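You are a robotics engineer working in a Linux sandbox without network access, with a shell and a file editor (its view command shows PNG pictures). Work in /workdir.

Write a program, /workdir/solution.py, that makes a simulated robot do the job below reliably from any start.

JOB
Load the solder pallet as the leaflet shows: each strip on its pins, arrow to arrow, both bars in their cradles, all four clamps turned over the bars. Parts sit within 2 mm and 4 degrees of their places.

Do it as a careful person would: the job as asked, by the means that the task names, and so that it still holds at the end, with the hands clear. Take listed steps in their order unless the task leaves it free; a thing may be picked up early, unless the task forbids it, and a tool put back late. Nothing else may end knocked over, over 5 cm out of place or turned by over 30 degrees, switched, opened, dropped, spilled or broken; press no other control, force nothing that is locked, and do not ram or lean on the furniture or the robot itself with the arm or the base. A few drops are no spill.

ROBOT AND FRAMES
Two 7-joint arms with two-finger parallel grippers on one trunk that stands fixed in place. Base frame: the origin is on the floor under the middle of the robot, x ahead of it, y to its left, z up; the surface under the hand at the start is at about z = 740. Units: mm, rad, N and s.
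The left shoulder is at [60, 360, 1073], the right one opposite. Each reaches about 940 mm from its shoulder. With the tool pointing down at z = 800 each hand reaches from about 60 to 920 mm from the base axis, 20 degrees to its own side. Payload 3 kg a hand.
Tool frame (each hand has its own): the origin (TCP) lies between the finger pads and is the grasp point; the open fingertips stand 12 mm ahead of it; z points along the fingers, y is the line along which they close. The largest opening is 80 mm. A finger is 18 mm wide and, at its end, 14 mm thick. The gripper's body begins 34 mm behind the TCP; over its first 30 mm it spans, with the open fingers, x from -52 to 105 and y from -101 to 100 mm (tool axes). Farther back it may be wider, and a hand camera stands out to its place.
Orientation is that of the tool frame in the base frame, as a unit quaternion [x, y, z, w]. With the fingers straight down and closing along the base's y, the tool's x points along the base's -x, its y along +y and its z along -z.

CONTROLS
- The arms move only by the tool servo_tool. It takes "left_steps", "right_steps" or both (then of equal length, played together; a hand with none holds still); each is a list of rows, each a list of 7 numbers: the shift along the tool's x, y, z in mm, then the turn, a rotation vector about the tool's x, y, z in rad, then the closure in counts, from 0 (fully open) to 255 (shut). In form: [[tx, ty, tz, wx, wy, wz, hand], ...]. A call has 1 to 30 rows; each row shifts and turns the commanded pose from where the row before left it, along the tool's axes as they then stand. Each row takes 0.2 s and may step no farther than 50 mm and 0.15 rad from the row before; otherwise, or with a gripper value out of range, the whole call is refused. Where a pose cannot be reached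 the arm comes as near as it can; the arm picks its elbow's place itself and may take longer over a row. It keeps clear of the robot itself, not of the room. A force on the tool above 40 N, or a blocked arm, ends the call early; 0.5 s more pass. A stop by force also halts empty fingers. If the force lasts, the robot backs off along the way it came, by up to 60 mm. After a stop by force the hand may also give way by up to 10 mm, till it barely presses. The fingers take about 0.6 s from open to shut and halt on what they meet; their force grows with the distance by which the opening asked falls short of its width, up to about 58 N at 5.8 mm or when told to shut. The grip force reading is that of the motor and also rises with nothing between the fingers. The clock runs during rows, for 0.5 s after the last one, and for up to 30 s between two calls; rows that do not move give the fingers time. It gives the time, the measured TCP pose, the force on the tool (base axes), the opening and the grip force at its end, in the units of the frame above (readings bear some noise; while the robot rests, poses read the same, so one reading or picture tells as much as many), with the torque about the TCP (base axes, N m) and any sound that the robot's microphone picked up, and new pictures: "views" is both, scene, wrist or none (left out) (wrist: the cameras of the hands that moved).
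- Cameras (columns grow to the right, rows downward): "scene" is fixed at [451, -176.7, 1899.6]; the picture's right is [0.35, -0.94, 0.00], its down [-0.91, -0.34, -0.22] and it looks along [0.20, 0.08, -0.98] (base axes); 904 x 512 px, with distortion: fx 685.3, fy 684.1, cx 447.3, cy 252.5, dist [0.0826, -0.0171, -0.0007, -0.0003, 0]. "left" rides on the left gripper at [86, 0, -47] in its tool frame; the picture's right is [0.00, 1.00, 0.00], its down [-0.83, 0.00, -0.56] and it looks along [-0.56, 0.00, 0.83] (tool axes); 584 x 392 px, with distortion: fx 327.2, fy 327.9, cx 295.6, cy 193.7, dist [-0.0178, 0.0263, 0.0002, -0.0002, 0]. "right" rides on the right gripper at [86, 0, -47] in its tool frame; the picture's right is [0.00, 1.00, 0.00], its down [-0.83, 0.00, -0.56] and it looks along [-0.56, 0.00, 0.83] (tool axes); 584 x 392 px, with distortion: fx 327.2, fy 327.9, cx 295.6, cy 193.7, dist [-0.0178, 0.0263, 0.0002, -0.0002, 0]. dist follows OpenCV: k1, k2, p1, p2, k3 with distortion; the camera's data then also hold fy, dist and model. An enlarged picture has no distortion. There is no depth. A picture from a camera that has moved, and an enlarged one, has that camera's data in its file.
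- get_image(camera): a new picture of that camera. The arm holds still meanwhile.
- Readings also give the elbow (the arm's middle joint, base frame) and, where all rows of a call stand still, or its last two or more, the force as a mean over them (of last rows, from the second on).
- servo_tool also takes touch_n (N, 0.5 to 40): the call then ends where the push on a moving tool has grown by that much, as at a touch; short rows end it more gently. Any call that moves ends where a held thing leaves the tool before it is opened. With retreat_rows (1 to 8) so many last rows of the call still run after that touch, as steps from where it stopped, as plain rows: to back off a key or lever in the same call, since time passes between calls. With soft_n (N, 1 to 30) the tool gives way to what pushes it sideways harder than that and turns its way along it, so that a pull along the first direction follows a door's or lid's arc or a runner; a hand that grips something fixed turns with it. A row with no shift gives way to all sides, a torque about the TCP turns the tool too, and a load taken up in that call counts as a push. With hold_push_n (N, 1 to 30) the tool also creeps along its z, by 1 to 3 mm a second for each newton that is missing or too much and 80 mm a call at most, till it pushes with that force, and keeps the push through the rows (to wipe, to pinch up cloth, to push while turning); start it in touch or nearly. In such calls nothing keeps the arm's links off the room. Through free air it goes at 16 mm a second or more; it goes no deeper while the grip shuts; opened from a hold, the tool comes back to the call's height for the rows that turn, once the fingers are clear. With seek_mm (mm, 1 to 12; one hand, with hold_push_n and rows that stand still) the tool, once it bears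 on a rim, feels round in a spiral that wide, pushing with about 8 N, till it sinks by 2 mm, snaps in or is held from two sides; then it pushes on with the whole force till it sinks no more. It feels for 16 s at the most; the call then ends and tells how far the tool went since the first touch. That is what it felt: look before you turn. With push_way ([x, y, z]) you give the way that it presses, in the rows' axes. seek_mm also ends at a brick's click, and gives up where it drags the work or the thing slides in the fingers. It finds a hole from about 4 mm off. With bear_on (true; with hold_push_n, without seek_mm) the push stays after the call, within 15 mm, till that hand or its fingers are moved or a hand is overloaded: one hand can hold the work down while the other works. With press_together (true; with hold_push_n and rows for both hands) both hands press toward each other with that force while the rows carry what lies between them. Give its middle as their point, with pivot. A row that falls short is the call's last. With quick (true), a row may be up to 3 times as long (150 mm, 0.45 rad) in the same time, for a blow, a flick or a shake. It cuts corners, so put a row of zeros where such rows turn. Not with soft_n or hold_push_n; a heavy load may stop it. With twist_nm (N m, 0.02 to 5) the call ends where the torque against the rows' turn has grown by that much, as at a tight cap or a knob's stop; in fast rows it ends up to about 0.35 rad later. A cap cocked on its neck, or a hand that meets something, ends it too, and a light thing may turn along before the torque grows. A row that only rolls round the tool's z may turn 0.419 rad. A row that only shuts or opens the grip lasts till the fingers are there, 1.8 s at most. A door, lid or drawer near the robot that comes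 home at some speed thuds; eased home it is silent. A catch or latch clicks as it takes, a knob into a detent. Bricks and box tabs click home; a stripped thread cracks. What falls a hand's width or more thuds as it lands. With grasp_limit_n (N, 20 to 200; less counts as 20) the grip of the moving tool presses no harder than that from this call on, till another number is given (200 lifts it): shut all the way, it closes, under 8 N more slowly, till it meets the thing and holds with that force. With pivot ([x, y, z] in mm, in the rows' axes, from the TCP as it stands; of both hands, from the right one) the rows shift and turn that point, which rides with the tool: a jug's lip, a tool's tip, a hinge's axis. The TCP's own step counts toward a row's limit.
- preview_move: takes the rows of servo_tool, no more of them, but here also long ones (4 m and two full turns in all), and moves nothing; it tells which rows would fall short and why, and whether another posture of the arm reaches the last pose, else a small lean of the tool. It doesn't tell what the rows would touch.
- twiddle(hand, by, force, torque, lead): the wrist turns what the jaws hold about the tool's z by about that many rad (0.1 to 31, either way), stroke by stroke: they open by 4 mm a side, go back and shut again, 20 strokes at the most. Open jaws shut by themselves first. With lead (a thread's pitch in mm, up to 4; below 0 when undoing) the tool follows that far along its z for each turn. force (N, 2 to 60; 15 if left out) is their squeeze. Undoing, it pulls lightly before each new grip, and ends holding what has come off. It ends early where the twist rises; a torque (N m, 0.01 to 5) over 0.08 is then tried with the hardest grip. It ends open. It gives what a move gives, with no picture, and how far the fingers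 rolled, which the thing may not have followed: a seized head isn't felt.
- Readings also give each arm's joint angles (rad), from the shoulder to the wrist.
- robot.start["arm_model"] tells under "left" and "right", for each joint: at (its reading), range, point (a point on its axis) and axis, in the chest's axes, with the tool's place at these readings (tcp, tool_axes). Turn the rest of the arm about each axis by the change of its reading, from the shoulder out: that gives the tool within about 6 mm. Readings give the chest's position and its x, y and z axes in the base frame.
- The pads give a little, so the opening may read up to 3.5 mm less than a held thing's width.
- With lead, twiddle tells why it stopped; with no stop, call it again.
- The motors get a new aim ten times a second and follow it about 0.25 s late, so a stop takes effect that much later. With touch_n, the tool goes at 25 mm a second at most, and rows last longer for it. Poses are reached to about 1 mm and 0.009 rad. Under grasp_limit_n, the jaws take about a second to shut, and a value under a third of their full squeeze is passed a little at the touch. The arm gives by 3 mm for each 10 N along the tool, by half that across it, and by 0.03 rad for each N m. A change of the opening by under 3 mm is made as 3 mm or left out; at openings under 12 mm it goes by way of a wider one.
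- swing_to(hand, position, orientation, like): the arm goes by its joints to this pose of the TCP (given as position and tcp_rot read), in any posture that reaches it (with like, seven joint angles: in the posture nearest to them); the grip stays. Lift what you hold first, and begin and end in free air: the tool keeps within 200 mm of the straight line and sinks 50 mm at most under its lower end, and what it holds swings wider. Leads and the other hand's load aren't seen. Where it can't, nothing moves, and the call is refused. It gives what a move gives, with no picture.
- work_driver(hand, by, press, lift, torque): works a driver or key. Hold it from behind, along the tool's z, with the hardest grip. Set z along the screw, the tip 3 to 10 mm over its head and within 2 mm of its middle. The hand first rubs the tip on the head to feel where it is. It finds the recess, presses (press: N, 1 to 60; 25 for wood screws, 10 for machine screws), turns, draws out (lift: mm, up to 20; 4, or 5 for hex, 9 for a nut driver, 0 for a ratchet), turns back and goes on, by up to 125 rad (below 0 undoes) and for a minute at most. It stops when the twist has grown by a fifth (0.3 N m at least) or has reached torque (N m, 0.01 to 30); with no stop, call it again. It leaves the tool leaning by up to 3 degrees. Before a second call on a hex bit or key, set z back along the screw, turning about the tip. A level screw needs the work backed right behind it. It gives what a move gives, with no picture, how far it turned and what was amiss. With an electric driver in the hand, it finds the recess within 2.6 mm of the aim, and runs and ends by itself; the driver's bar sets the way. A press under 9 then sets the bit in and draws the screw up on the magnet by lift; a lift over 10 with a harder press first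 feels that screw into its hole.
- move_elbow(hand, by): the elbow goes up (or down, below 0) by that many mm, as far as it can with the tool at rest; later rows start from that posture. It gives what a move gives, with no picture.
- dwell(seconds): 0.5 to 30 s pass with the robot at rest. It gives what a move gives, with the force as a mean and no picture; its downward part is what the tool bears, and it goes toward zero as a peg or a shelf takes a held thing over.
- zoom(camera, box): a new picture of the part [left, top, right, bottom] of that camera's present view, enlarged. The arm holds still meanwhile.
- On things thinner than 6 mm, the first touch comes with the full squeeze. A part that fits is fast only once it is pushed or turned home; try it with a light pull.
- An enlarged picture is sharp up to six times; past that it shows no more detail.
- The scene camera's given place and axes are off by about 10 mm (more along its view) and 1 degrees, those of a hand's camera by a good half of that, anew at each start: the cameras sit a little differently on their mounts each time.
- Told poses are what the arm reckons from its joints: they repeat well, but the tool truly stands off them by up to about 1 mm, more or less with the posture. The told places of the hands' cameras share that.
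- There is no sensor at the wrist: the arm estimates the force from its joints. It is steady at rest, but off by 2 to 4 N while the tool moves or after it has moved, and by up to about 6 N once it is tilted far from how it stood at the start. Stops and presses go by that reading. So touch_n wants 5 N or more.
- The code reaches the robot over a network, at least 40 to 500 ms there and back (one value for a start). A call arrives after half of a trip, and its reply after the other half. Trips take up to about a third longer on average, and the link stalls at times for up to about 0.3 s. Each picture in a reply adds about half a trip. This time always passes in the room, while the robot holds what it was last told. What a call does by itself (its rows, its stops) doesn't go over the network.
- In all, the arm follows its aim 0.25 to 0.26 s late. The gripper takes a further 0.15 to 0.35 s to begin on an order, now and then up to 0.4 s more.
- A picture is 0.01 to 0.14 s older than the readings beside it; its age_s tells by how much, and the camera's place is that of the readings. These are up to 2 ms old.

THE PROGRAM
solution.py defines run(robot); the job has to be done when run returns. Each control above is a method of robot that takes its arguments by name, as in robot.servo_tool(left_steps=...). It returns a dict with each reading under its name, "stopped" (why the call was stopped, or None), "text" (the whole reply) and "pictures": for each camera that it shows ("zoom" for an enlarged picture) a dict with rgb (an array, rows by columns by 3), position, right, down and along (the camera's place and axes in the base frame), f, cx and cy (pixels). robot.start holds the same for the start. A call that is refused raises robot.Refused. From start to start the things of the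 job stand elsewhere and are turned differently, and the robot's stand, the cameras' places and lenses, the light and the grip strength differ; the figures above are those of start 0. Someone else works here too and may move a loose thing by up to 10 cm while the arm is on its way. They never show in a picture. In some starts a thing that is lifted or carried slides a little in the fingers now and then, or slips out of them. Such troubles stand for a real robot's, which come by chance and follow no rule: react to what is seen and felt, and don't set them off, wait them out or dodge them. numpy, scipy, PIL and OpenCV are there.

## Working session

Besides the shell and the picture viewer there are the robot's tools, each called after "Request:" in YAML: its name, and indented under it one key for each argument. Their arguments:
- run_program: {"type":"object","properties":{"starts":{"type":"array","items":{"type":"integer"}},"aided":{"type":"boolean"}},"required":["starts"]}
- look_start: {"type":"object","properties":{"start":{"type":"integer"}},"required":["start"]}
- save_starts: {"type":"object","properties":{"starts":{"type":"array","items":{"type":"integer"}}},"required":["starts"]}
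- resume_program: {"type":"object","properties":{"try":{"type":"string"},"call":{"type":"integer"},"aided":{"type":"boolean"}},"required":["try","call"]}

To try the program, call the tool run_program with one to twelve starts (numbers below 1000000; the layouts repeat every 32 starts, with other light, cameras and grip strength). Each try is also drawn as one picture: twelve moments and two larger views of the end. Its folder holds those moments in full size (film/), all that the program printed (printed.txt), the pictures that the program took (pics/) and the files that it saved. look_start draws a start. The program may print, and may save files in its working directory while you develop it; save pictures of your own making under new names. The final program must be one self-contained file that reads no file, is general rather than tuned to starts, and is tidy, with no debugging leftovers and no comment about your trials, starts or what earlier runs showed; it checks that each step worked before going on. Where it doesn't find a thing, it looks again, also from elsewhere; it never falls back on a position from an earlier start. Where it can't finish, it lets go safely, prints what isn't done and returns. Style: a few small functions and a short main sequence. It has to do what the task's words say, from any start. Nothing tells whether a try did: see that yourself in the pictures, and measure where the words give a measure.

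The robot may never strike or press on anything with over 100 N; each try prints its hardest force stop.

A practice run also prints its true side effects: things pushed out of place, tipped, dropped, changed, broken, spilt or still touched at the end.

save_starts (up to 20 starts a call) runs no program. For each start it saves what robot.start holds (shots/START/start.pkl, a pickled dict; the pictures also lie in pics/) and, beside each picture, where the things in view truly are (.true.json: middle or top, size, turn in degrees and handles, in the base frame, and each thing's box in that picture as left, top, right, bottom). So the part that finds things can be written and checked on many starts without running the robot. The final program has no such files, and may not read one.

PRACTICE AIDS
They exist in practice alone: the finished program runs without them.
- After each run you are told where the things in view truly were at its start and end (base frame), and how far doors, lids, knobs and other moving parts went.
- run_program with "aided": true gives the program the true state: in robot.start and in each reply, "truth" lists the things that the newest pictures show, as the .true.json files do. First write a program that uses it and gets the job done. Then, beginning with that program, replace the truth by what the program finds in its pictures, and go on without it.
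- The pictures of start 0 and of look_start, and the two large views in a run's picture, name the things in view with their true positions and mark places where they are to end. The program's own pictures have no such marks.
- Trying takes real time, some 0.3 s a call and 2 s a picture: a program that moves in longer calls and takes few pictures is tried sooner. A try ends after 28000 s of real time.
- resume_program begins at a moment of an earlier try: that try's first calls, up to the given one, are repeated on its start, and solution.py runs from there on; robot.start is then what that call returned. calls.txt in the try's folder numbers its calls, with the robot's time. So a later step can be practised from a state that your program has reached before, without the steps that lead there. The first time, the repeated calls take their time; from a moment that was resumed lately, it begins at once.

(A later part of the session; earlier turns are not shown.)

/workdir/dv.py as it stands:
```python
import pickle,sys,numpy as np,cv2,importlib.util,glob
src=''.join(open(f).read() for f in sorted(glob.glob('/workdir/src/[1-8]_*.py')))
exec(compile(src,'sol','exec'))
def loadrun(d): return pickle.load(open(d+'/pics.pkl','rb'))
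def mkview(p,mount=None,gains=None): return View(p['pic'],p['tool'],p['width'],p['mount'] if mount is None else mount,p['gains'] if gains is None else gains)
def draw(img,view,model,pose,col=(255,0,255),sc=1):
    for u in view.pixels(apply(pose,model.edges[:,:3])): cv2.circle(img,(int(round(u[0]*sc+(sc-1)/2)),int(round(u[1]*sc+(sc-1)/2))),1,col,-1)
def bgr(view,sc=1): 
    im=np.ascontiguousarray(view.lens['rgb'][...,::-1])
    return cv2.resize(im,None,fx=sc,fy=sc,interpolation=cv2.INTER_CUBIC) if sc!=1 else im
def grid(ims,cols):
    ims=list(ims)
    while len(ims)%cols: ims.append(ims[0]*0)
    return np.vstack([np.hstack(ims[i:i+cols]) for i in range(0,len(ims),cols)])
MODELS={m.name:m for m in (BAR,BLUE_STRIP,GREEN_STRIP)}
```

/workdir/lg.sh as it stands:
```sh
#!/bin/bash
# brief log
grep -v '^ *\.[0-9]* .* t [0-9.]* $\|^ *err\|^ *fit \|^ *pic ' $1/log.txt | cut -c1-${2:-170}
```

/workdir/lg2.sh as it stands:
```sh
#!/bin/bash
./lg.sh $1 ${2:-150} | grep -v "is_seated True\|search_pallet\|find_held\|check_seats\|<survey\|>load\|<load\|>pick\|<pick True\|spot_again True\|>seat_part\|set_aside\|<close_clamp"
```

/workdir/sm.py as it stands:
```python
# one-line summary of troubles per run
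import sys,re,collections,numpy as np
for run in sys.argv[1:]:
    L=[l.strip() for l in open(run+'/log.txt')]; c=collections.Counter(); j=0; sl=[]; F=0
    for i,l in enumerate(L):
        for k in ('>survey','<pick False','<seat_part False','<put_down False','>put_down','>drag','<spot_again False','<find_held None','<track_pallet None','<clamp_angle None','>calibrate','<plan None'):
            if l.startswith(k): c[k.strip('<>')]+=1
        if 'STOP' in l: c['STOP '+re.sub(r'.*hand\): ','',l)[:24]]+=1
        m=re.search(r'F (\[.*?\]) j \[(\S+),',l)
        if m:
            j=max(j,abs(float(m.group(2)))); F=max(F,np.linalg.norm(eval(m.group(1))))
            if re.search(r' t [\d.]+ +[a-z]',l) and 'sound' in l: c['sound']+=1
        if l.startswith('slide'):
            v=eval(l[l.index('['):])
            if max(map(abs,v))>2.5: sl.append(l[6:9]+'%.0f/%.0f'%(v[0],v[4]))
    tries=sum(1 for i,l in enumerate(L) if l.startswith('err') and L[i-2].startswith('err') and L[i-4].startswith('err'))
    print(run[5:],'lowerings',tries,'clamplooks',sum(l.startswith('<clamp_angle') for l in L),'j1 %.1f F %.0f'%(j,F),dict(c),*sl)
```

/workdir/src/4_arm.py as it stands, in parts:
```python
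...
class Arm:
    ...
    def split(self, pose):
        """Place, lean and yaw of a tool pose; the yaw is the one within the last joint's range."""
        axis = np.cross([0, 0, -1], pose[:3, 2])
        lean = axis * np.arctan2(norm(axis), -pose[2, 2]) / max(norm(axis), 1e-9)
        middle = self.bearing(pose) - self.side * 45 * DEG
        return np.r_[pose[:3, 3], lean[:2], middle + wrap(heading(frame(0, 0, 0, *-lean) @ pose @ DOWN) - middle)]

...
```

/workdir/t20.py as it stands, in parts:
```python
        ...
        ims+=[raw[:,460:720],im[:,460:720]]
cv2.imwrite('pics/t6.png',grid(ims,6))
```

Request:
run_program:
  starts: [128,129,133,135,136,138,140,142]

```text
start 128: the program ran to its end; ended at 587 s after 261 calls; force stops 0; side effects: none; picture: runs/019_start128/film.png
truly, at the start (base frame, mm): green socket strip middle [684.0, 104.0, 748.0], turned -136.0 degrees; green socket strip middle [801.0, -393.0, 748.0], turned 52.0 degrees; green socket strip middle [540.0, 86.0, 748.0], turned -175.0 degrees; blue socket strip middle [666.0, -326.0, 748.0], turned 5.0 degrees; blue socket strip middle [830.0, 77.0, 748.0], turned 123.0 degrees; blue socket strip middle [553.0, -353.0, 748.0], turned -163.0 degrees; hold-down bar middle [659.0, 230.0, 749.0], turned 33.0 degrees; hold-down bar middle [837.0, -525.0, 749.0], turned 170.0 degrees; front right turn clamp middle [658.0, -239.0, 774.0], turned to 0.0 degrees (shut 0.0, open 90.0); front left turn clamp middle [658.0, -1.0, 774.0], turned to 0.0 degrees (shut 0.0, open 90.0); black solder pallet middle [715.0, -120.0, 752.0], turned -90.0 degrees; back right turn clamp middle [778.0, -239.0, 774.0], turned to 0.0 degrees (shut 0.0, open 90.0)
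truly, at the end (base frame, mm): green socket strip middle [655.0, -61.0, 751.0], turned -90.0 degrees; green socket strip middle [654.0, -178.0, 751.0], turned -90.0 degrees; green socket strip middle [655.0, -120.0, 751.0], turned -90.0 degrees; blue socket strip middle [775.0, -62.0, 751.0], turned -90.0 degrees; blue socket strip middle [775.0, -178.0, 751.0], turned -91.0 degrees; blue socket strip middle [775.0, -120.0, 751.0], turned -90.0 degrees; hold-down bar middle [655.0, -119.0, 769.0], turned 90.0 degrees; hold-down bar middle [775.0, -120.0, 769.0], turned -90.0 degrees; front right turn clamp middle [655.0, -236.0, 774.0], turned to 90.0 degrees (shut 0.0, open 90.0)
truly, parts that move: front right turn clamp turns from 0 (shut) to 90 (open) degrees: 0 at the start, 0 to 90 on the way, 90 at the end; front left turn clamp turns from 0 (shut) to 90 (open) degrees: 0 at the start, 0 to 90 on the way, 90 at the end; back right turn clamp turns from 0 (shut) to 90 (open) degrees: 0 at the start, 0 to 90 on the way, 90 at the end; back left turn clamp turns from 0 (shut) to 90 (open) degrees: 0 at the start, 0 to 90 on the way, 90 at the end
The pallet is loaded and clamped.

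start 129: the program ran to its end; ended at 558 s after 315 calls; force stops 0; side effects: none; picture: runs/019_start129/film.png
truly, at the start (base frame, mm): green socket strip middle [715.0, 46.0, 748.0], turned 6.0 degrees; green socket strip middle [855.0, -499.0, 748.0], turned -137.0 degrees; green socket strip middle [714.0, 220.0, 748.0], turned 13.0 degrees; blue socket strip middle [628.0, -349.0, 748.0], turned -90.0 degrees; blue socket strip middle [486.0, -122.0, 748.0], turned -27.0 degrees; blue socket strip middle [496.0, -324.0, 748.0], turned 14.0 degrees; hold-down bar middle [597.0, 116.0, 749.0], turned -65.0 degrees; hold-down bar middle [658.0, -536.0, 749.0], turned 116.0 degrees; front right turn clamp middle [608.0, -289.0, 774.0], turned to 0.0 degrees (shut 0.0, open 90.0); back right turn clamp middle [728.0, -289.0, 774.0], turned to 0.0 degrees (shut 0.0, open 90.0); black solder pallet middle [665.0, -170.0, 752.0], turned -90.0 degrees; front left turn clamp middle [608.0, -51.0, 774.0], turned to 0.0 degrees (shut 0.0, open 90.0); back left turn clamp middle [728.0, -51.0, 774.0], turned to 0.0 degrees (shut 0.0, open 90.0); leaflet middle [909.0, -168.0, 873.0], turned -89.0 degrees
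truly, at the end (base frame, mm): green socket strip middle [603.0, -112.0, 751.0], turned -90.0 degrees; green socket strip middle [602.0, -228.0, 751.0], turned -90.0 degrees; green socket strip middle [603.0, -170.0, 751.0], turned -91.0 degrees; blue socket strip middle [722.0, -229.0, 751.0], turned -90.0 degrees; blue socket strip middle [723.0, -113.0, 751.0], turned -91.0 degrees; blue socket strip middle [723.0, -171.0, 751.0], turned -90.0 degrees; hold-down bar middle [722.0, -171.0, 769.0], turned -90.0 degrees; hold-down bar middle [602.0, -170.0, 769.0], turned 90.0 degrees; front right turn clamp middle [601.0, -286.0, 774.0], turned to 89.8 degrees (shut 0.0, open 90.0)
truly, parts that move: front right turn clamp turns from 0 (shut) to 90 (open) degrees: 0 at the start, 0 to 90 on the way, 89.8 at the end; back right turn clamp turns from 0 (shut) to 90 (open) degrees: 0 at the start, 0 to 90 on the way, 90 at the end; front left turn clamp turns from 0 (shut) to 90 (open) degrees: 0 at the start, 0 to 90 on the way, 90 at the end; back left turn clamp turns from 0 (shut) to 90 (open) degrees: 0 at the start, 0 to 90 on the way, 90 at the end
The pallet is loaded and clamped.

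start 133: the program ran to its end; ended at 558 s after 290 calls; force stops 0; side effects: none; picture: runs/019_start133/film.png
truly, at the start (base frame, mm): green socket strip middle [666.0, 51.0, 748.0], turned 97.0 degrees; green socket strip middle [796.0, -349.0, 748.0], turned -87.0 degrees; green socket strip middle [797.0, 242.0, 748.0], turned 101.0 degrees; blue socket strip middle [791.0, -469.0, 748.0], turned 4.0 degrees; blue socket strip middle [823.0, 73.0, 748.0], turned -117.0 degrees; blue socket strip middle [496.0, -209.0, 748.0], turned 6.0 degrees; hold-down bar middle [570.0, 160.0, 749.0], turned -169.0 degrees; hold-down bar middle [584.0, -426.0, 749.0], turned 135.0 degrees; front left turn clamp middle [608.0, -51.0, 774.0], turned to 0.0 degrees (shut 0.0, open 90.0); black solder pallet middle [665.0, -170.0, 752.0], turned -90.0 degrees; front right turn clamp middle [608.0, -289.0, 774.0], turned to 0.0 degrees (shut 0.0, open 90.0); back left turn clamp middle [728.0, -51.0, 774.0], turned to 0.0 degrees (shut 0.0, open 90.0); back right turn clamp middle [728.0, -289.0, 774.0], turned to 0.0 degrees (shut 0.0, open 90.0); leaflet middle [981.0, -199.0, 873.0], turned -85.0 degrees
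truly, at the end (base frame, mm): green socket strip middle [605.0, -112.0, 751.0], turned -90.0 degrees; green socket strip middle [605.0, -170.0, 751.0], turned -90.0 degrees; green socket strip middle [606.0, -228.0, 751.0], turned -90.0 degrees; blue socket strip middle [725.0, -170.0, 751.0], turned -90.0 degrees; blue socket strip middle [726.0, -227.0, 751.0], turned -90.0 degrees; blue socket strip middle [725.0, -112.0, 751.0], turned -90.0 degrees; hold-down bar middle [605.0, -170.0, 769.0], turned -90.0 degrees; hold-down bar middle [725.0, -169.0, 769.0], turned 90.0 degrees; front right turn clamp middle [606.0, -286.0, 774.0], turned to 90.0 degrees (shut 0.0, open 90.0)
truly, parts that move: front left turn clamp turns from 0 (shut) to 90 (open) degrees: 0 at the start, 0 to 90 on the way, 90 at the end; front right turn clamp turns from 0 (shut) to 90 (open) degrees: 0 at the start, 0 to 90 on the way, 90 at the end; back left turn clamp turns from 0 (shut) to 90 (open) degrees: 0 at the start, 0 to 90 on the way, 90 at the end; back right turn clamp turns from 0 (shut) to 90 (open) degrees: 0 at the start, 0 to 90 on the way, 90 at the end
The pallet is loaded and clamped.

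start 135: the program ran to its end; ended at 842 s after 368 calls; force stops 0; side effects: none; picture: runs/019_start135/film.png
truly, at the start (base frame, mm): green socket strip middle [556.0, 60.0, 748.0], turned -22.0 degrees; green socket strip middle [563.0, -409.0, 748.0], turned -3.0 degrees; green socket strip middle [693.0, 25.0, 748.0], turned 119.0 degrees; blue socket strip middle [762.0, -412.0, 748.0], turned -47.0 degrees; blue socket strip middle [818.0, 85.0, 748.0], turned 109.0 degrees; blue socket strip middle [643.0, -411.0, 748.0], turned -146.0 degrees; hold-down bar middle [675.0, 190.0, 749.0], turned 19.0 degrees; hold-down bar middle [791.0, -517.0, 749.0], turned 4.0 degrees; front left turn clamp middle [658.0, -51.0, 774.0], turned to 0.0 degrees (shut 0.0, open 90.0); front right turn clamp middle [658.0, -289.0, 774.0], turned to 0.0 degrees (shut 0.0, open 90.0); black solder pallet middle [715.0, -170.0, 752.0], turned -90.0 degrees; back left turn clamp middle [778.0, -51.0, 774.0], turned to 0.0 degrees (shut 0.0, open 90.0); back right turn clamp middle [778.0, -289.0, 774.0], turned to 0.0 degrees (shut 0.0, open 90.0)
truly, at the end (base frame, mm): green socket strip middle [655.0, -170.0, 751.0], turned -90.0 degrees; green socket strip middle [655.0, -228.0, 751.0], turned -90.0 degrees; green socket strip middle [655.0, -112.0, 751.0], turned -90.0 degrees; blue socket strip middle [776.0, -113.0, 751.0], turned -90.0 degrees; blue socket strip middle [775.0, -228.0, 751.0], turned -90.0 degrees; blue socket strip middle [775.0, -171.0, 751.0], turned -90.0 degrees; hold-down bar middle [655.0, -170.0, 769.0], turned 90.0 degrees; hold-down bar middle [775.0, -171.0, 769.0], turned 90.0 degrees; front right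 turn clamp middle [655.0, -286.0, 774.0], turned to 90.0 degrees (shut 0.0, open 90.0)
truly, parts that move: front left turn clamp turns from 0 (shut) to 90 (open) degrees: 0 at the start, 0 to 90 on the way, 90 at the end; front right turn clamp turns from 0 (shut) to 90 (open) degrees: 0 at the start, 0 to 90 on the way, 90 at the end; back left turn clamp turns from 0 (shut) to 90 (open) degrees: 0 at the start, 0 to 90 on the way, 90 at the end; back right turn clamp turns from 0 (shut) to 90 (open) degrees: 0 at the start, 0 to 90 on the way, 90 at the end
The pallet is loaded and clamped.

start 136: the program ran to its end; ended at 634 s after 301 calls; force stops 0; side effects: none; picture: runs/019_start136/film.png
truly, at the start (base frame, mm): green socket strip middle [759.0, 236.0, 748.0], turned 140.0 degrees; green socket strip middle [875.0, -458.0, 748.0], turned 83.0 degrees; green socket strip middle [825.0, 124.0, 748.0], turned 86.0 degrees; blue socket strip middle [829.0, -390.0, 748.0], turned -81.0 degrees; blue socket strip middle [841.0, 41.0, 748.0], turned -96.0 degrees; blue socket strip middle [612.0, -432.0, 748.0], turned 100.0 degrees; hold-down bar middle [630.0, 168.0, 749.0], turned 91.0 degrees; hold-down bar middle [615.0, -615.0, 749.0], turned 123.0 degrees; front left turn clamp middle [658.0, -51.0, 774.0], turned to 0.0 degrees (shut 0.0, open 90.0); black solder pallet middle [715.0, -170.0, 752.0], turned -90.0 degrees; front right turn clamp middle [658.0, -289.0, 774.0], turned to 0.0 degrees (shut 0.0, open 90.0); back left turn clamp middle [778.0, -51.0, 774.0], turned to 0.0 degrees (shut 0.0, open 90.0); back right turn clamp middle [778.0, -289.0, 774.0], turned to 0.0 degrees (shut 0.0, open 90.0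); leaflet middle [1016.0, -202.0, 873.0], turned -94.0 degrees
truly, at the end (base frame, mm): green socket strip middle [656.0, -112.0, 751.0], turned -90.0 degrees; green socket strip middle [656.0, -170.0, 751.0], turned -90.0 degrees; green socket strip middle [655.0, -228.0, 751.0], turned -90.0 degrees; blue socket strip middle [775.0, -113.0, 751.0], turned -90.0 degrees; blue socket strip middle [775.0, -228.0, 751.0], turned -90.0 degrees; blue socket strip middle [776.0, -171.0, 751.0], turned -90.0 degrees; hold-down bar middle [775.0, -171.0, 769.0], turned 90.0 degrees; hold-down bar middle [655.0, -170.0, 769.0], turned 90.0 degrees; front right turn clamp middle [655.0, -286.0, 774.0], turned to 90.0 degrees (shut 0.0, open 90.0)
truly, parts that move: front left turn clamp turns from 0 (shut) to 90 (open) degrees: 0 at the start, 0 to 90 on the way, 90 at the end; front right turn clamp turns from 0 (shut) to 90 (open) degrees: 0 at the start, 0 to 90 on the way, 90 at the end; back left turn clamp turns from 0 (shut) to 90 (open) degrees: 0 at the start, 0 to 90 on the way, 90 at the end; back right turn clamp turns from 0 (shut) to 90 (open) degrees: 0 at the start, 0 to 90 on the way, 90 at the end
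The pallet is loaded and clamped.

start 138: the program ran to its end; ended at 988 s after 458 calls; force stops 0; side effects: none; picture: runs/019_start138/film.png
truly, at the start (base frame, mm): green socket strip middle [542.0, -73.0, 748.0], turned -24.0 degrees; green socket strip middle [695.0, 48.0, 748.0], turned -39.0 degrees; blue socket strip middle [590.0, -412.0, 748.0], turned -131.0 degrees; blue socket strip middle [548.0, 65.0, 748.0], turned -94.0 degrees; blue socket strip middle [773.0, -356.0, 748.0], turned 106.0 degrees; hold-down bar middle [771.0, 137.0, 749.0], turned 175.0 degrees; hold-down bar middle [794.0, -511.0, 749.0], turned -10.0 degrees; front right turn clamp middle [658.0, -289.0, 774.0], turned to 0.0 degrees (shut 0.0, open 90.0); black solder pallet middle [715.0, -170.0, 752.0], turned -90.0 degrees; back right turn clamp middle [778.0, -289.0, 774.0], turned to 0.0 degrees (shut 0.0, open 90.0); front left turn clamp middle [658.0, -51.0, 774.0], turned to 0.0 degrees (shut 0.0, open 90.0); back left turn clamp middle [778.0, -51.0, 774.0], turned to 0.0 degrees (shut 0.0, open 90.0)
truly, at the end (base frame, mm): green socket strip middle [573.0, -81.0, 749.0], turned -6.0 degrees; green socket strip middle [655.0, -170.0, 751.0], turned -90.0 degrees; green socket strip middle [655.0, -112.0, 751.0], turned -90.0 degrees; blue socket strip middle [775.0, -170.0, 751.0], turned -90.0 degrees; blue socket strip middle [775.0, -228.0, 751.0], turned -90.0 degrees; blue socket strip middle [775.0, -112.0, 751.0], turned -90.0 degrees; hold-down bar middle [771.0, 137.0, 749.0], turned 175.0 degrees; hold-down bar middle [794.0, -511.0, 749.0], turned -10.0 degrees; front right turn clamp middle [658.0, -289.0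, 774.0], turned to 0.0 degrees (shut 0.0, open 90.0)
truly, parts that move: front right turn clamp turns from 0 (shut) to 90 (open) degrees: 0 at the start, 0 to 0 on the way, 0 at the end; back right turn clamp turns from 0 (shut) to 90 (open) degrees: 0 at the start, 0 to 0 on the way, 0 at the end; front left turn clamp turns from 0 (shut) to 90 (open) degrees: 0 at the start, 0 to 0 on the way, 0 at the end; back left turn clamp turns from 0 (shut) to 90 (open) degrees: 0 at the start, 0 to 0 on the way, 0 at the end
Stopped: a green strip could not be put in its place
Not done: a green strip is not in its place; a bar is not in its place; a bar is not in its place; a clamp is not turned over its bar; a clamp is not turned over its bar; a clamp is not turned over its bar; a clamp is not turned over its bar

start 140: the program ran to its end; ended at 702 s after 312 calls; force stops 0; side effects: none; picture: runs/019_start140/film.png
truly, at the start (base frame, mm): green socket strip middle [538.0, -97.0, 748.0], turned -161.0 degrees; green socket strip middle [801.0, -587.0, 748.0], turned 31.0 degrees; green socket strip middle [703.0, -45.0, 748.0], turned 93.0 degrees; blue socket strip middle [530.0, -326.0, 748.0], turned -77.0 degrees; blue socket strip middle [827.0, 20.0, 748.0], turned 37.0 degrees; blue socket strip middle [609.0, -545.0, 748.0], turned 61.0 degrees; hold-down bar middle [698.0, 204.0, 749.0], turned 69.0 degrees; hold-down bar middle [721.0, -415.0, 749.0], turned -11.0 degrees; front right turn clamp middle [658.0, -339.0, 774.0], turned to 0.0 degrees (shut 0.0, open 90.0); front left turn clamp middle [658.0, -101.0, 774.0], turned to 0.0 degrees (shut 0.0, open 90.0); black solder pallet middle [715.0, -220.0, 752.0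], turned -90.0 degrees; back right turn clamp middle [778.0, -339.0, 774.0], turned to 0.0 degrees (shut 0.0, open 90.0); back left turn clamp middle [778.0, -101.0, 774.0], turned to 0.0 degrees (shut 0.0, open 90.0)
truly, at the end (base frame, mm): green socket strip middle [653.0, -221.0, 751.0], turned -90.0 degrees; green socket strip middle [654.0, -279.0, 751.0], turned -89.0 degrees; green socket strip middle [653.0, -163.0, 751.0], turned -89.0 degrees; blue socket strip middle [773.0, -162.0, 751.0], turned -90.0 degrees; blue socket strip middle [774.0, -278.0, 751.0], turned -89.0 degrees; blue socket strip middle [773.0, -220.0, 751.0], turned -89.0 degrees; hold-down bar middle [653.0, -221.0, 769.0], turned 90.0 degrees; hold-down bar middle [774.0, -220.0, 769.0], turned -90.0 degrees; front right turn clamp middle [654.0, -337.0, 774.0], turned to 90.0 degrees (shut 0.0, open 90.0)
truly, parts that move: front right turn clamp turns from 0 (shut) to 90 (open) degrees: 0 at the start, 0 to 90 on the way, 90 at the end; front left turn clamp turns from 0 (shut) to 90 (open) degrees: 0 at the start, 0 to 90 on the way, 90 at the end; back right turn clamp turns from 0 (shut) to 90 (open) degrees: 0 at the start, 0 to 90 on the way, 90 at the end; back left turn clamp turns from 0 (shut) to 90 (open) degrees: 0 at the start, 0 to 90 on the way, 90 at the end
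The pallet is loaded and clamped.

start 142: the program ran to its end; ended at 519 s after 220 calls; force stops 0; side effects: none; picture: runs/019_start142/film.png
truly, at the start (base frame, mm): green socket strip middle [764.0, 201.0, 748.0], turned -97.0 degrees; green socket strip middle [780.0, -525.0, 748.0], turned -128.0 degrees; green socket strip middle [769.0, -30.0, 748.0], turned 105.0 degrees; blue socket strip middle [627.0, -510.0, 748.0], turned 95.0 degrees; blue socket strip middle [691.0, 83.0, 748.0], turned 172.0 degrees; blue socket strip middle [481.0, -436.0, 748.0], turned -162.0 degrees; hold-down bar middle [510.0, -119.0, 749.0], turned 88.0 degrees; hold-down bar middle [610.0, -698.0, 749.0], turned -99.0 degrees; front right turn clamp middle [608.0, -389.0, 774.0], turned to 0.0 degrees (shut 0.0, open 90.0); front left turn clamp middle [608.0, -151.0, 774.0], turned to 0.0 degrees (shut 0.0, open 90.0); black solder pallet middle [665.0, -270.0, 752.0], turned -90.0 degrees; back right turn clamp middle [728.0, -389.0, 774.0], turned to 0.0 degrees (shut 0.0, open 90.0); back left turn clamp middle [728.0, -151.0, 774.0], turned to 0.0 degrees (shut 0.0, open 90.0)
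truly, at the end (base frame, mm): green socket strip middle [764.0, 201.0, 748.0], turned -97.0 degrees; green socket strip middle [780.0, -525.0, 748.0], turned -128.0 degrees; green socket strip middle [769.0, -30.0, 748.0], turned 105.0 degrees; blue socket strip middle [734.0, -291.0, 759.0], turned 19.0 degrees; blue socket strip middle [725.0, -212.0, 751.0], turned -90.0 degrees; blue socket strip middle [481.0, -436.0, 748.0], turned -162.0 degrees; hold-down bar middle [510.0, -119.0, 749.0], turned 88.0 degrees; hold-down bar middle [610.0, -698.0, 749.0], turned -99.0 degrees; front right turn clamp middle [608.0, -389.0, 774.0], turned to 0.0 degrees (shut 0.0, open 90.0); sealed lead carton middle [742.0, 666.0, 1000.0], turned -87.0 degrees; back right turn clamp middle [728.0, -389.0, 774.0], turned to 0.0 degrees (shut 0.0, open 90.0); black solder pallet middle [665.0, -270.0, 752.0], turned -90.0 degrees
truly, parts that move: front right turn clamp turns from 0 (shut) to 90 (open) degrees: 0 at the start, 0 to 0 on the way, 0 at the end; front left turn clamp turns from 0 (shut) to 90 (open) degrees: 0 at the start, 0 to 0 on the way, 0 at the end; back right turn clamp turns from 0 (shut) to 90 (open) degrees: 0 at the start, 0 to 0 on the way, 0 at the end; back left turn clamp turns from 0 (shut) to 90 (open) degrees: 0 at the start, 0 to 0 on the way, 0 at the end
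Stopped: a blue strip could not be put in its place
Not done: a blue strip is not in its place; a blue strip is not in its place; a green strip is not in its place; a green strip is not in its place; a green strip is not in its place; a bar is not in its place; a bar is not in its place; a clamp is not turned over its bar; a clamp is not turned over its bar; a clamp is not turned over its bar; a clamp is not turned over its bar
```

```bash
cd /workdir; python3 sm.py runs/019_*; ./lg2.sh runs/019_start142 170 | grep -v "track_pallet \[\|is_seated\|slide\|calibrate\|fit_mount" | head -24;  ./lg2.sh runs/019_start138 170 | grep -v "track_pallet \[\|is_seated\|slide\|calibrate\|fit_mount" | sed -n 8,50p
```

```text
019_start128 lowerings 8 clamplooks 8 j1 0.8 F 5 {'calibrate': 2, 'survey': 1, 'pick False': 1, 'put_down': 1}
019_start129 lowerings 14 clamplooks 8 j1 0.7 F 7 {'calibrate': 2, 'survey': 2, 'seat_part False': 1, 'put_down': 1} blu-1/-4 blu1/4 blu-1/-4 blu1/4 blu-1/-4 blu1/4 blu-1/-4 blu1/4 blu-1/-4 blu1/4 bar-4/0
019_start133 lowerings 10 clamplooks 8 j1 0.8 F 7 {'calibrate': 2, 'survey': 1, 'put_down': 1, 'STOP the force on the tool ch': 1}
019_start135 lowerings 14 clamplooks 8 j1 0.8 F 5 {'calibrate': 2, 'survey': 3, 'pick False': 1, 'put_down': 3, 'STOP the force on the tool ch': 6, 'seat_part False': 2, 'find_held None': 1} gre-0/0 bar12/-0 bar-12/-0
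019_start136 lowerings 10 clamplooks 8 j1 0.9 F 9 {'calibrate': 2, 'survey': 1, 'pick False': 1, 'put_down': 2} gre1/3 gre-1/-3 gre1/3 gre-1/-3
019_start138 lowerings 5 clamplooks 0 j1 0.7 F 5 {'calibrate': 2, 'survey': 8, 'STOP the force on the tool ch': 1, 'STOP the held thing left the ': 3, 'seat_part False': 2, 'spot_again False': 1, 'pick False': 2, 'plan None': 4}
019_start140 lowerings 7 clamplooks 8 j1 0.8 F 5 {'calibrate': 2, 'survey': 4, 'put_down': 1, 'STOP the held thing left the ': 3, 'put_down False': 1, 'seat_part False': 1, 'pick False': 1}
019_start142 lowerings 1 clamplooks 0 j1 0.7 F 5 {'calibrate': 2, 'survey': 6, 'pick False': 13, 'STOP the held thing left the ': 2, 'seat_part False': 2, 'spot_again False': 2}
>survey 
  <plan Carry(right blue strip[690.0 77.5 739.8 h81.7 t0.0] [0.0 0.0 22.6 h0.0 t0.0] c0.0 None) 0.0s
  <pick False 0.2s
  <plan Carry(right blue strip[691.8 82.1 739.8 h-97.6 t0.0] [0.0 0.0 22.6 h180.0 t0.0] c0.0 None) 0.0s
  <seat_part True 0.3s
  <plan Carry(right blue strip[622.8 -510.6 739.8 h5.2 t0.0] [0.0 0.0 22.6 h0.0 t0.0] c0.0 None) 0.0s
  <pick False 0.2s
  <plan Carry(right blue strip[627.4 -510.6 739.8 h-174.7 t0.0] [0.0 0.0 22.6 h180.0 t0.0] c0.0 None) 0.0s
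    .78 r [646.0 -466.3 824.7 h38.1 t0.5] w 0.00 F [-0.4, -0.7, 0.0] j [-0.2, 0.5, 0.0, 2.0, -0.0, 0.6, -0.8] t 165.70 STOP stopped in row 8 (right hand): the held thing 
  <seat_part False 0.1s
  >survey 
  <plan Carry(right blue strip[638.2 -485.5 739.8 h31.1 t0.0] [0.0 0.0 22.6 h0.0 t0.0] c0.0 None) 0.0s
  <pick False 0.2s
  <plan Carry(right blue strip[642.1 -484.0 739.8 h-148.5 t0.0] [0.0 0.0 22.6 h180.0 t0.0] c0.0 None) 0.0s
    .106 r [710.7 -307.6 825.4 h153.9 t0.2] w 0.00 F [0.8, -2.2, -1.5] j [-0.2, 0.7, 0.3, 1.8, -0.3, 0.7, -2.4] t 227.50 STOP stopped in row 22 (right hand): the held thi
  <seat_part False 0.1s
  >survey 
  <plan Carry(right blue strip[734.8 -296.3 746.7 h-65.7 t15.2] [12.0 0.0 22.6 h0.0 t0.0] c1.0 None) 0.0s
  <pick False 1.0s
  <plan Carry(right blue strip[734.4 -296.3 747.2 h113.9 t17.3] [-12.0 0.0 22.6 h0.0 t0.0] c1.0 None) 0.0s
    <spot_again False 0.7s
    >survey 
  <pick False 14.2s
  <plan Carry(right blue strip[734.6 -296.2 746.7 h-65.8 t15.7] [12.0 0.0 22.6 h0.0 t0.0] c1.0 None) 0.0s
  <seat_part True 0.4s
  <plan Carry(right green strip[543.0 -72.5 739.8 h66.0 t0.0] [0.0 0.0 22.6 h0.0 t0.0] c0.0 None) 0.0s
    .107 r [582.4 -87.5 824.2 h42.3 t0.3] w 0.00 F [-0.3, -0.9, 0.4] j [0.3, 0.5, 0.2, 2.1, -0.1, 0.6, -0.2] t 217.60 STOP stopped in row 7 (right hand): the held thing l
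  <seat_part False 0.1s
  >survey 
  <plan Carry(right green strip[694.9 47.8 739.8 h50.6 t0.0] [0.0 0.0 22.6 h0.0 t0.0] c0.0 None) 0.0s
    <spot_again False 0.1s
    >survey 
  <pick False 24.6s
  <plan Carry(left green strip[777.0 42.8 739.8 h47.3 t0.0] [0.0 0.0 22.6 h0.0 t0.0] c0.0 None) 0.0s
  <seat_part True 0.3s
  <plan Carry(right green strip[651.4 -651.2 739.8 h135.8 t0.0] [0.0 0.0 22.6 h0.0 t0.0] c0.0 None) 0.0s
    .220 r [651.0 -651.2 787.1 h136.0 t0.2] w 0.00 F [-0.9, -0.1, 1.3] j [-0.3, 0.7, -0.2, 1.8, 0.2, 0.7, -3.0] t 464.00 STOP stopped in row 4 (right hand): the held thin
    >survey 
  <pick False 23.9s
  <plan Carry(right green strip[651.0 -650.3 739.8 h137.3 t0.0] [0.0 0.0 22.6 h0.0 t0.0] c0.0 None) 0.0s
    .269 r [650.9 -553.2 824.3 h109.2 t0.3] w 0.00 F [-0.6, 0.1, -0.3] j [-0.5, 0.6, 0.2, 1.9, -0.2, 0.6, -2.1] t 577.30 STOP stopped in row 8 (right hand): the held thin
  <seat_part False 0.1s
  >survey 
  <plan Carry(right green strip[648.7 -581.5 739.8 h119.8 t0.0] [0.0 0.0 22.6 h0.0 t0.0] c0.0 None) 0.0s
  <seat_part True 0.3s
  <plan None 0.0s
  >survey 
  <plan None 0.0s
  >survey 
  <plan None 0.0s
  >survey 
  <plan None 0.0s
END bar[795.1 -511.1 739.8 h170.0 t0.0] bar[771.4 136.8 739.8 h175.3 t0.0]
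```

```bash
cd /workdir && grep -n "pic \|<plan" runs/019_start142/log.txt | sed -n '30,56p' | cut -c1-60 | tr -s ' ' | tr '\n' ';'; python3 - <<'E'
from dv import *
for r in ('019_start142','019_start138'):
    R=loadrun('runs/'+r); print([(i,p['tag'].split('/')[-2][:5]) for i,p in enumerate(R['pics']) if i>28 and i<62])
E
```

```text
141: <plan Carry(right blue strip[627.4 -510.6 739.8 h-174.;144: pic 26;154: pic 27;162: pic 28;165: pic 29;178: pic 30;192: pic 31;194: pic 32;198: pic 33;200: pic 34;202: <plan Carry(right blue strip[638.2 -485.5 739.8 h31.1 ;207: pic 35;210: <plan Carry(right blue strip[642.1 -484.0 739.8 h-148.;213: pic 36;223: pic 37;231: pic 38;234: pic 39;247: pic 40;261: pic 41;263: pic 42;267: pic 43;269: pic 44;271: <plan Carry(right blue strip[734.8 -296.3 746.7 h-65.7;276: pic 45;279: <plan Carry(right blue strip[734.4 -296.3 747.2 h113.9;283: pic 46;287: pic 47;[(29, 'check'), (30, 'check'), (31, 'surve'), (32, 'surve'), (33, 'surve'), (34, 'surve'), (35, 'pick'), (36, 'pick'), (37, 'carry'), (38, 'searc'), (39, 'check'), (40, 'check'), (41, 'surve'), (42, 'surve'), (43, 'surve'), (44, 'surve'), (45, 'pick'), (46, 'pick'), (47, 'pick'), (48, 'pick'), (49, 'searc'), (50, 'check'), (51, 'check'), (52, 'surve'), (53, 'surve'), (54, 'surve'), (55, 'surve'), (56, 'pick'), (57, 'pick'), (58, 'searc'), (59, 'check'), (60, 'check'), (61, 'surve')]
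[(29, 'carry'), (30, 'carry'), (31, 'load'), (32, 'pick'), (33, 'carry'), (34, 'searc'), (35, 'check'), (36, 'check'), (37, 'surve'), (38, 'surve'), (39, 'surve'), (40, 'surve'), (41, 'surve'), (42, 'surve'), (43, 'surve'), (44, 'surve'), (45, 'surve'), (46, 'surve'), (47, 'surve'), (48, 'surve'), (49, 'surve'), (50, 'surve'), (51, 'surve'), (52, 'surve'), (53, 'pick'), (54, 'searc'), (55, 'check'), (56, 'check'), (57, 'surve'), (58, 'surve'), (59, 'surve'), (60, 'surve'), (61, 'surve')]
```

```bash
cd /workdir && cat > t23.py <<'E'
from dv import *
ims=[]
for a in sys.argv[1:]:
    run,idx=a.split(':'); R=loadrun('runs/'+run)
    for i in map(int,idx.split(',')):
        p=R['pics'][i]; im=bgr(mkview(p),1.3); cv2.putText(im,'%s %d'%(run,i),(4,14),0,0.5,(0,255,255),1); ims.append(im)
cv2.imwrite('pics/t6.png',grid(ims,2))
E
python3 t23.py 019_start142:39,45,46,47 019_start138:36,38
```

```text
(no output)
```

View /workdir/pics/t6.png

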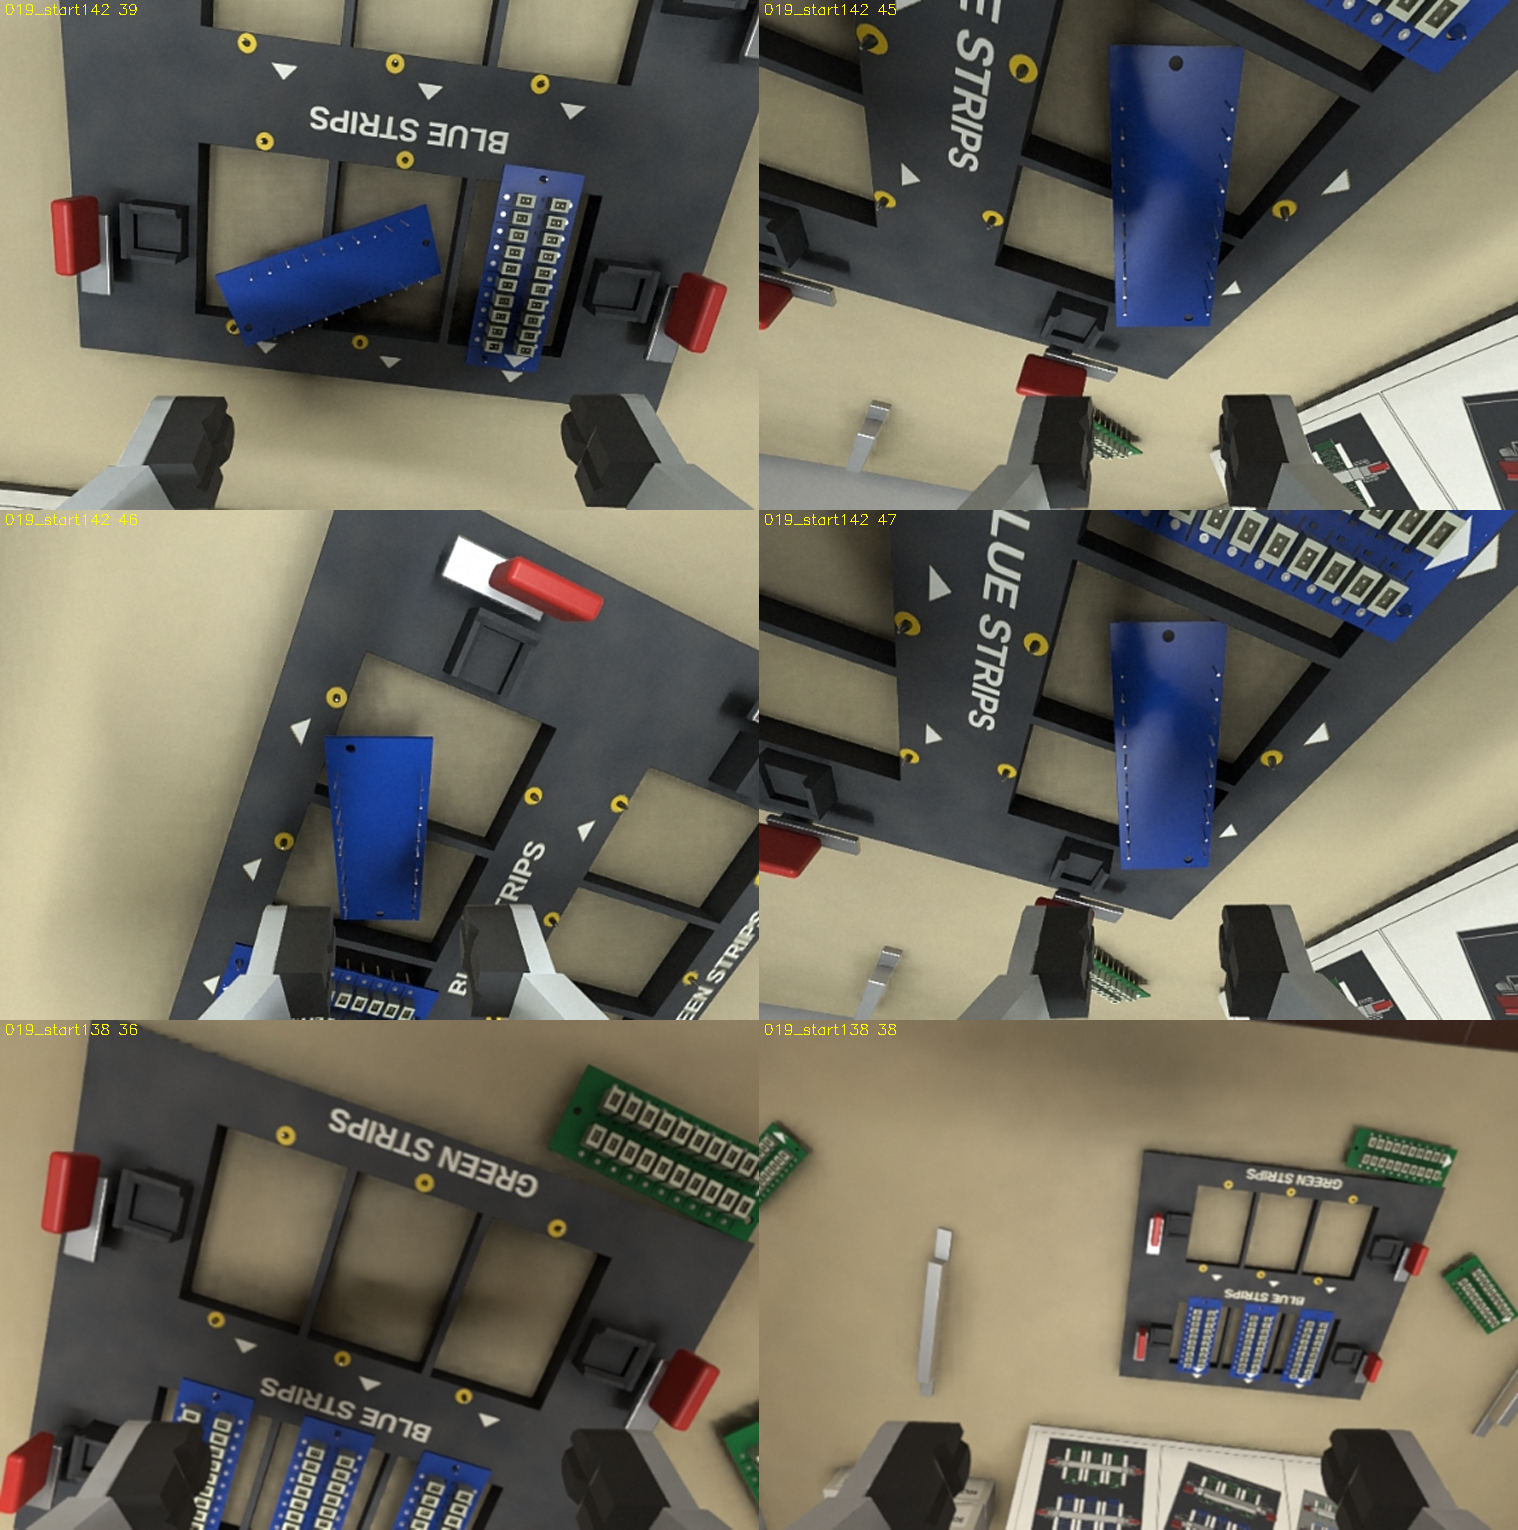

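```bash
cd /workdir && n=$(grep -n "slide blue strip \[-[01]\.[0-9]*, .*-[34]\." runs/019_start129/log.txt | head -1 | cut -d: -f1); awk -v a=$((n-20)) -v b=$((n+8)) 'NR>=a && NR<=b' runs/019_start129/log.txt | grep -v "fit pallet\|err \[" | cut -c1-110; echo; grep -n -B3 -A1 "STOP\|find_held None\|slide bar \[-\?1[0-9]" runs/019_start135/log.txt | grep -v "err \[\|^--" | sed 's/ j \[.*\] t / /' | cut -c1-125 | head -40
```

```text
  <pick True 0.2s
  >seat_part  right blue strip[60.0 -58.0 2.8 h0.0 t0.0]
    .89 r [737.3 -228.2 790.6 h0.5 t0.2] w 20.30 F [0.0, 0.4, -1.3] j [0.3, 0.8, -0.1, 1.6, 0.1, 0.7, 0.1] t 1
    pic 29
      fit blue strip [726.1 -228.7 767.5 h0.4 t0.3] 0.85 0.99 69 4416
    <find_held [726.1 -228.7 767.5 h0.4 t0.3] 0.0s
    slide blue strip [-0.37, -0.41, -0.09, 0.03, -0.24, 0.07]
    <track_pallet [666.2 -171.2 740.8 h0.2 t0.0] 0.1s
    .91 r [737.6 -229.3 784.5 h-0.0 t0.2] w 20.30 F [0.5, -0.1, -1.0] j [0.3, 0.8, -0.1, 1.6, 0.1, 0.7, 0.1] t
    .92 r [737.7 -227.9 780.0 h0.5 t0.4] w 20.30 F [-0.1, -1.2, -1.1] j [0.3, 0.8, -0.1, 1.6, 0.1, 0.7, 0.1] t
    .93 r [736.9 -228.9 775.4 h0.1 t0.1] w 20.30 F [-0.3, -0.4, -1.3] j [0.3, 0.8, -0.1, 1.6, 0.1, 0.7, 0.1] t
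    .94 r [737.8 -228.4 766.8 h0.1 t0.1] w 20.30 F [-0.6, -0.8, 2.1] j [0.3, 0.9, -0.1, 1.6, 0.1, 0.7, 0.1] t 
    pic 30
      fit blue strip [727.8 -228.8 745.1 h0.2 t4.3] 0.94 0.55 37 4272
    <find_held [727.8 -228.8 745.1 h0.2 t4.3] 0.1s
    slide blue strip [-1.2, -0.04, -1.4, -0.01, -4.21, -0.18]
    .96 r [738.0 -228.2 779.8 h0.1 t0.1] w 20.30 F [-0.1, -0.2, -0.7] j [0.3, 0.8, -0.1, 1.6, 0.1, 0.7, 0.1] t
    .97 r [738.2 -228.7 787.6 h0.1 t4.2] w 20.30 F [-0.8, 1.2, 0.2] j [0.3, 0.9, -0.1, 1.5, 0.1, 0.8, 0.1] t 1
    pic 31
      fit blue strip [725.2 -228.9 765.2 h0.1 t4.1] 0.92 1.00 70 5246
    <find_held [725.2 -228.9 765.2 h0.1 t4.1] 0.0s
    slide blue strip [1.29, 0.27, 1.57, 0.02, 4.24, 0.1]

424-    .186 r [775.3 -206.7 785.6 h89.8 t0.2] w 13.70 F [-1.4, -0.3, -0.3] 423.60 
426:    .187 r [775.5 -205.8 780.0 h90.0 t0.4] w 13.70 F [-2.7, -0.6, 1.0] 426.70 STOP stopped in row 10 (right hand): the fo
427-    .188 r [775.2 -205.6 794.5 h90.0 t0.3] w 13.70 F [-0.2, -0.3, -1.1] 428.20 
440-    .193 r [774.6 -205.2 786.0 h90.0 t0.3] w 13.70 F [0.0, -1.2, -0.1] 435.90 
442:    .194 r [775.9 -205.5 783.3 h90.2 t0.3] w 13.70 F [-1.6, -0.8, 0.1] 438.50 STOP stopped in row 8 (right hand): the for
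443-    .195 r [776.4 -205.2 798.7 h90.0 t0.1] w 13.70 F [-1.0, -0.9, -1.3] 440.10 
456-    .200 r [775.2 -204.6 785.7 h90.0 t0.4] w 13.70 F [-1.4, 0.2, -0.1] 447.60 
458:    .201 r [775.9 -204.7 783.4 h90.0 t0.4] w 13.70 F [-2.4, -1.3, 0.4] 450.30 STOP stopped in row 9 (right hand): the for
459-    .202 r [775.9 -204.4 798.4 h90.0 t0.2] w 13.70 F [-0.8, 0.6, -2.6] 451.90 
461-    pic 55
462-      fit bar [775.3 -181.5 798.5 h90.0 t0.2] 0.62 0.50 22 3708
463-    <find_held [775.3 -181.5 798.5 h90.0 t0.2] 0.1s
464:    slide bar [11.52, 0.11, -0.0, 0.0, -0.0, -0.0]
465-      fit pallet [715.2 -170.7 740.0 h0.0 t0.1] 0.82 1.00 329 30609
469-    pic 56
470-      fit bar [775.2 -158.0 798.5 h90.0 t0.2] 0.85 0.52 23 2947
471-    <find_held [775.2 -158.0 798.5 h90.0 t0.2] 0.1s
472:    slide bar [-12.12, 0.02, 0.0, 0.0, -0.0, -0.0]
473-      fit pallet [715.1 -170.9 739.9 h0.0 t0.1] 0.80 0.99 329 32281
481-        fit bar [539.7 -179.2 765.5 h90.0 t0.2] 0.85 0.48 21 2775
482-      <find_held [539.7 -179.2 765.5 h90.0 t0.2] 0.1s
483-      slide bar [-0.45, 0.23, 0.0, 0.0, -0.0, -0.0]
484:      .209 r [540.6 -214.6 760.6 h90.2 t0.1] w 13.70 F [-1.7, -0.6, 1.5] 466.70 STOP stopped in row 16 (right hand): the 
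485-      .210 r [540.7 -214.7 760.6 h90.2 t0.1] w 18.60 F [-1.4, -0.8, 1.1] 468.20 
559-    .240 r [776.3 -206.9 785.4 h90.2 t0.3] w 13.70 F [-0.1, -2.0, -1.4] 541.70 
561:    .241 r [775.8 -207.3 780.2 h90.2 t0.0] w 13.70 F [-1.4, -1.0, 0.3] 544.80 STOP stopped in row 11 (right hand): the fo
562-    .242 r [776.3 -208.0 794.6 h90.2 t0.1] w 13.70 F [-0.6, -0.9, -0.9] 546.40 
575-    .247 r [776.2 -206.4 784.5 h90.2 t0.2] w 13.70 F [-0.5, -1.6, -1.0] 553.90 
577:    .248 r [775.8 -206.6 780.1 h90.2 t0.0] w 13.70 F [-2.3, -1.2, 0.5] 556.90 STOP stopped in row 10 (right hand): the fo
578-    .249 r [775.7 -206.5 794.8 h90.2 t0.0] w 13.70 F [-0.5, -1.0, -2.1] 558.40 
633-    .274 l [655.8 -132.6 816.4 h-90.1 t0.3] w 13.70 F [-0.2, -0.5, -2.2] 613.90 
634-    pic 72
635-      fit bar [655.9 -168.6 798.5 h89.9 t0.4] 1.00 0.30 13 2146
636:    <find_held None 0.1s
637-  <seat_part False 0.4s
```

```bash
cd /workdir && cat > t6.py <<'E'
from dv import *
ims=[]
for a in sys.argv[1:]:
    run,idx=a.split(':'); R=loadrun('runs/'+run)
    for i in map(int,idx.split(',')):
        p=R['pics'][i]; v=mkview(p); im=bgr(v,1.5)
        if p['held']: draw(im,v,MODELS[p['held']],p['tool']@inv(p['grasp']),sc=1.5)
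        im=im[:,140:740].copy(); cv2.putText(im,'%s %d %s'%(run,i,p['tag'][-20:]),(4,14),0,0.5,(0,255,255),1); ims.append(im)
cv2.imwrite('pics/t6.png',grid(ims,3))
E
python3 t6.py 019_start129:29,30 019_start135:54,55,56,72; grep -h "STOP" runs/019_start135/log.txt | sed -n 1p | cut -c100-330; sed -n 400,427p runs/019_start135/log.txt | grep -v "err \[\|fit pallet" | sed 's/ j \[.*\] t / /' | cut -c1-105
```

```text
 0.8, -1.4] t 426.70 STOP stopped in row 10 (right hand): the force on the tool changed by as much as was asked; the commanded pose now 
  <plan Carry(right bar[791.7 -517.1 739.9 h4.0 t0.0] [-36.0 0.0 18.0 h0.0 t0.0] c0.0 None) 0.0s
  >pick  Carry(right bar[791.7 -517.1 739.9 h4.0 t0.0] [-36.0 0.0 18.0 h0.0 t0.0] c0.0 None)
    .176 r [756.9 -518.9 848.3 h4.0 t0.3] w 22.00 F [-1.5, 0.0, -0.3] 403.40 
      pic 51
    <spot_again True 0.6s
    .178 r [755.4 -520.4 779.6 h4.0 t0.4] w 22.00 F [-1.0, 0.2, 1.0] 407.20 
    .179 r [755.7 -518.9 758.1 h4.5 t0.5] w 22.00 F [-1.2, 1.0, 0.3] 410.10 
    .180 r [755.7 -518.9 758.0 h4.4 t0.5] w 13.70 F [-1.1, 1.3, 0.3] 411.70 
    .181 r [755.8 -519.2 782.2 h4.5 t0.5] w 13.70 F [-0.4, -0.6, -1.7] 413.40 
  <pick True 0.6s
  >seat_part  right bar[60.0 0.0 19.0 h90.0 t0.0]
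    .182 r [773.2 -206.5 817.8 h89.8 t0.3] w 13.70 F [-0.7, -0.6, 0.2] 418.20 
    pic 52
      fit bar [772.6 -171.0 799.9 h89.8 t0.3] 0.85 0.95 42 3333
    <find_held [772.6 -171.0 799.9 h89.8 t0.3] 0.1s
    slide bar [0.54, 0.72, -0.0, -0.0, 0.0, 0.0]
    <track_pallet [714.9 -170.9 740.0 h-0.0 t0.1] 0.1s
    .184 r [775.7 -207.1 794.9 h90.3 t0.3] w 13.70 F [-0.6, -0.5, -0.2] 420.90 
    .185 r [775.8 -205.7 790.5 h89.8 t0.2] w 13.70 F [-0.8, -1.2, -0.2] 422.20 
    .186 r [775.3 -206.7 785.6 h89.8 t0.2] w 13.70 F [-1.4, -0.3, -0.3] 423.60 
    .187 r [775.5 -205.8 780.0 h90.0 t0.4] w 13.70 F [-2.7, -0.6, 1.0] 426.70 STOP stopped in row 10 (rig
    .188 r [775.2 -205.6 794.5 h90.0 t0.3] w 13.70 F [-0.2, -0.3, -1.1] 428.20 
```

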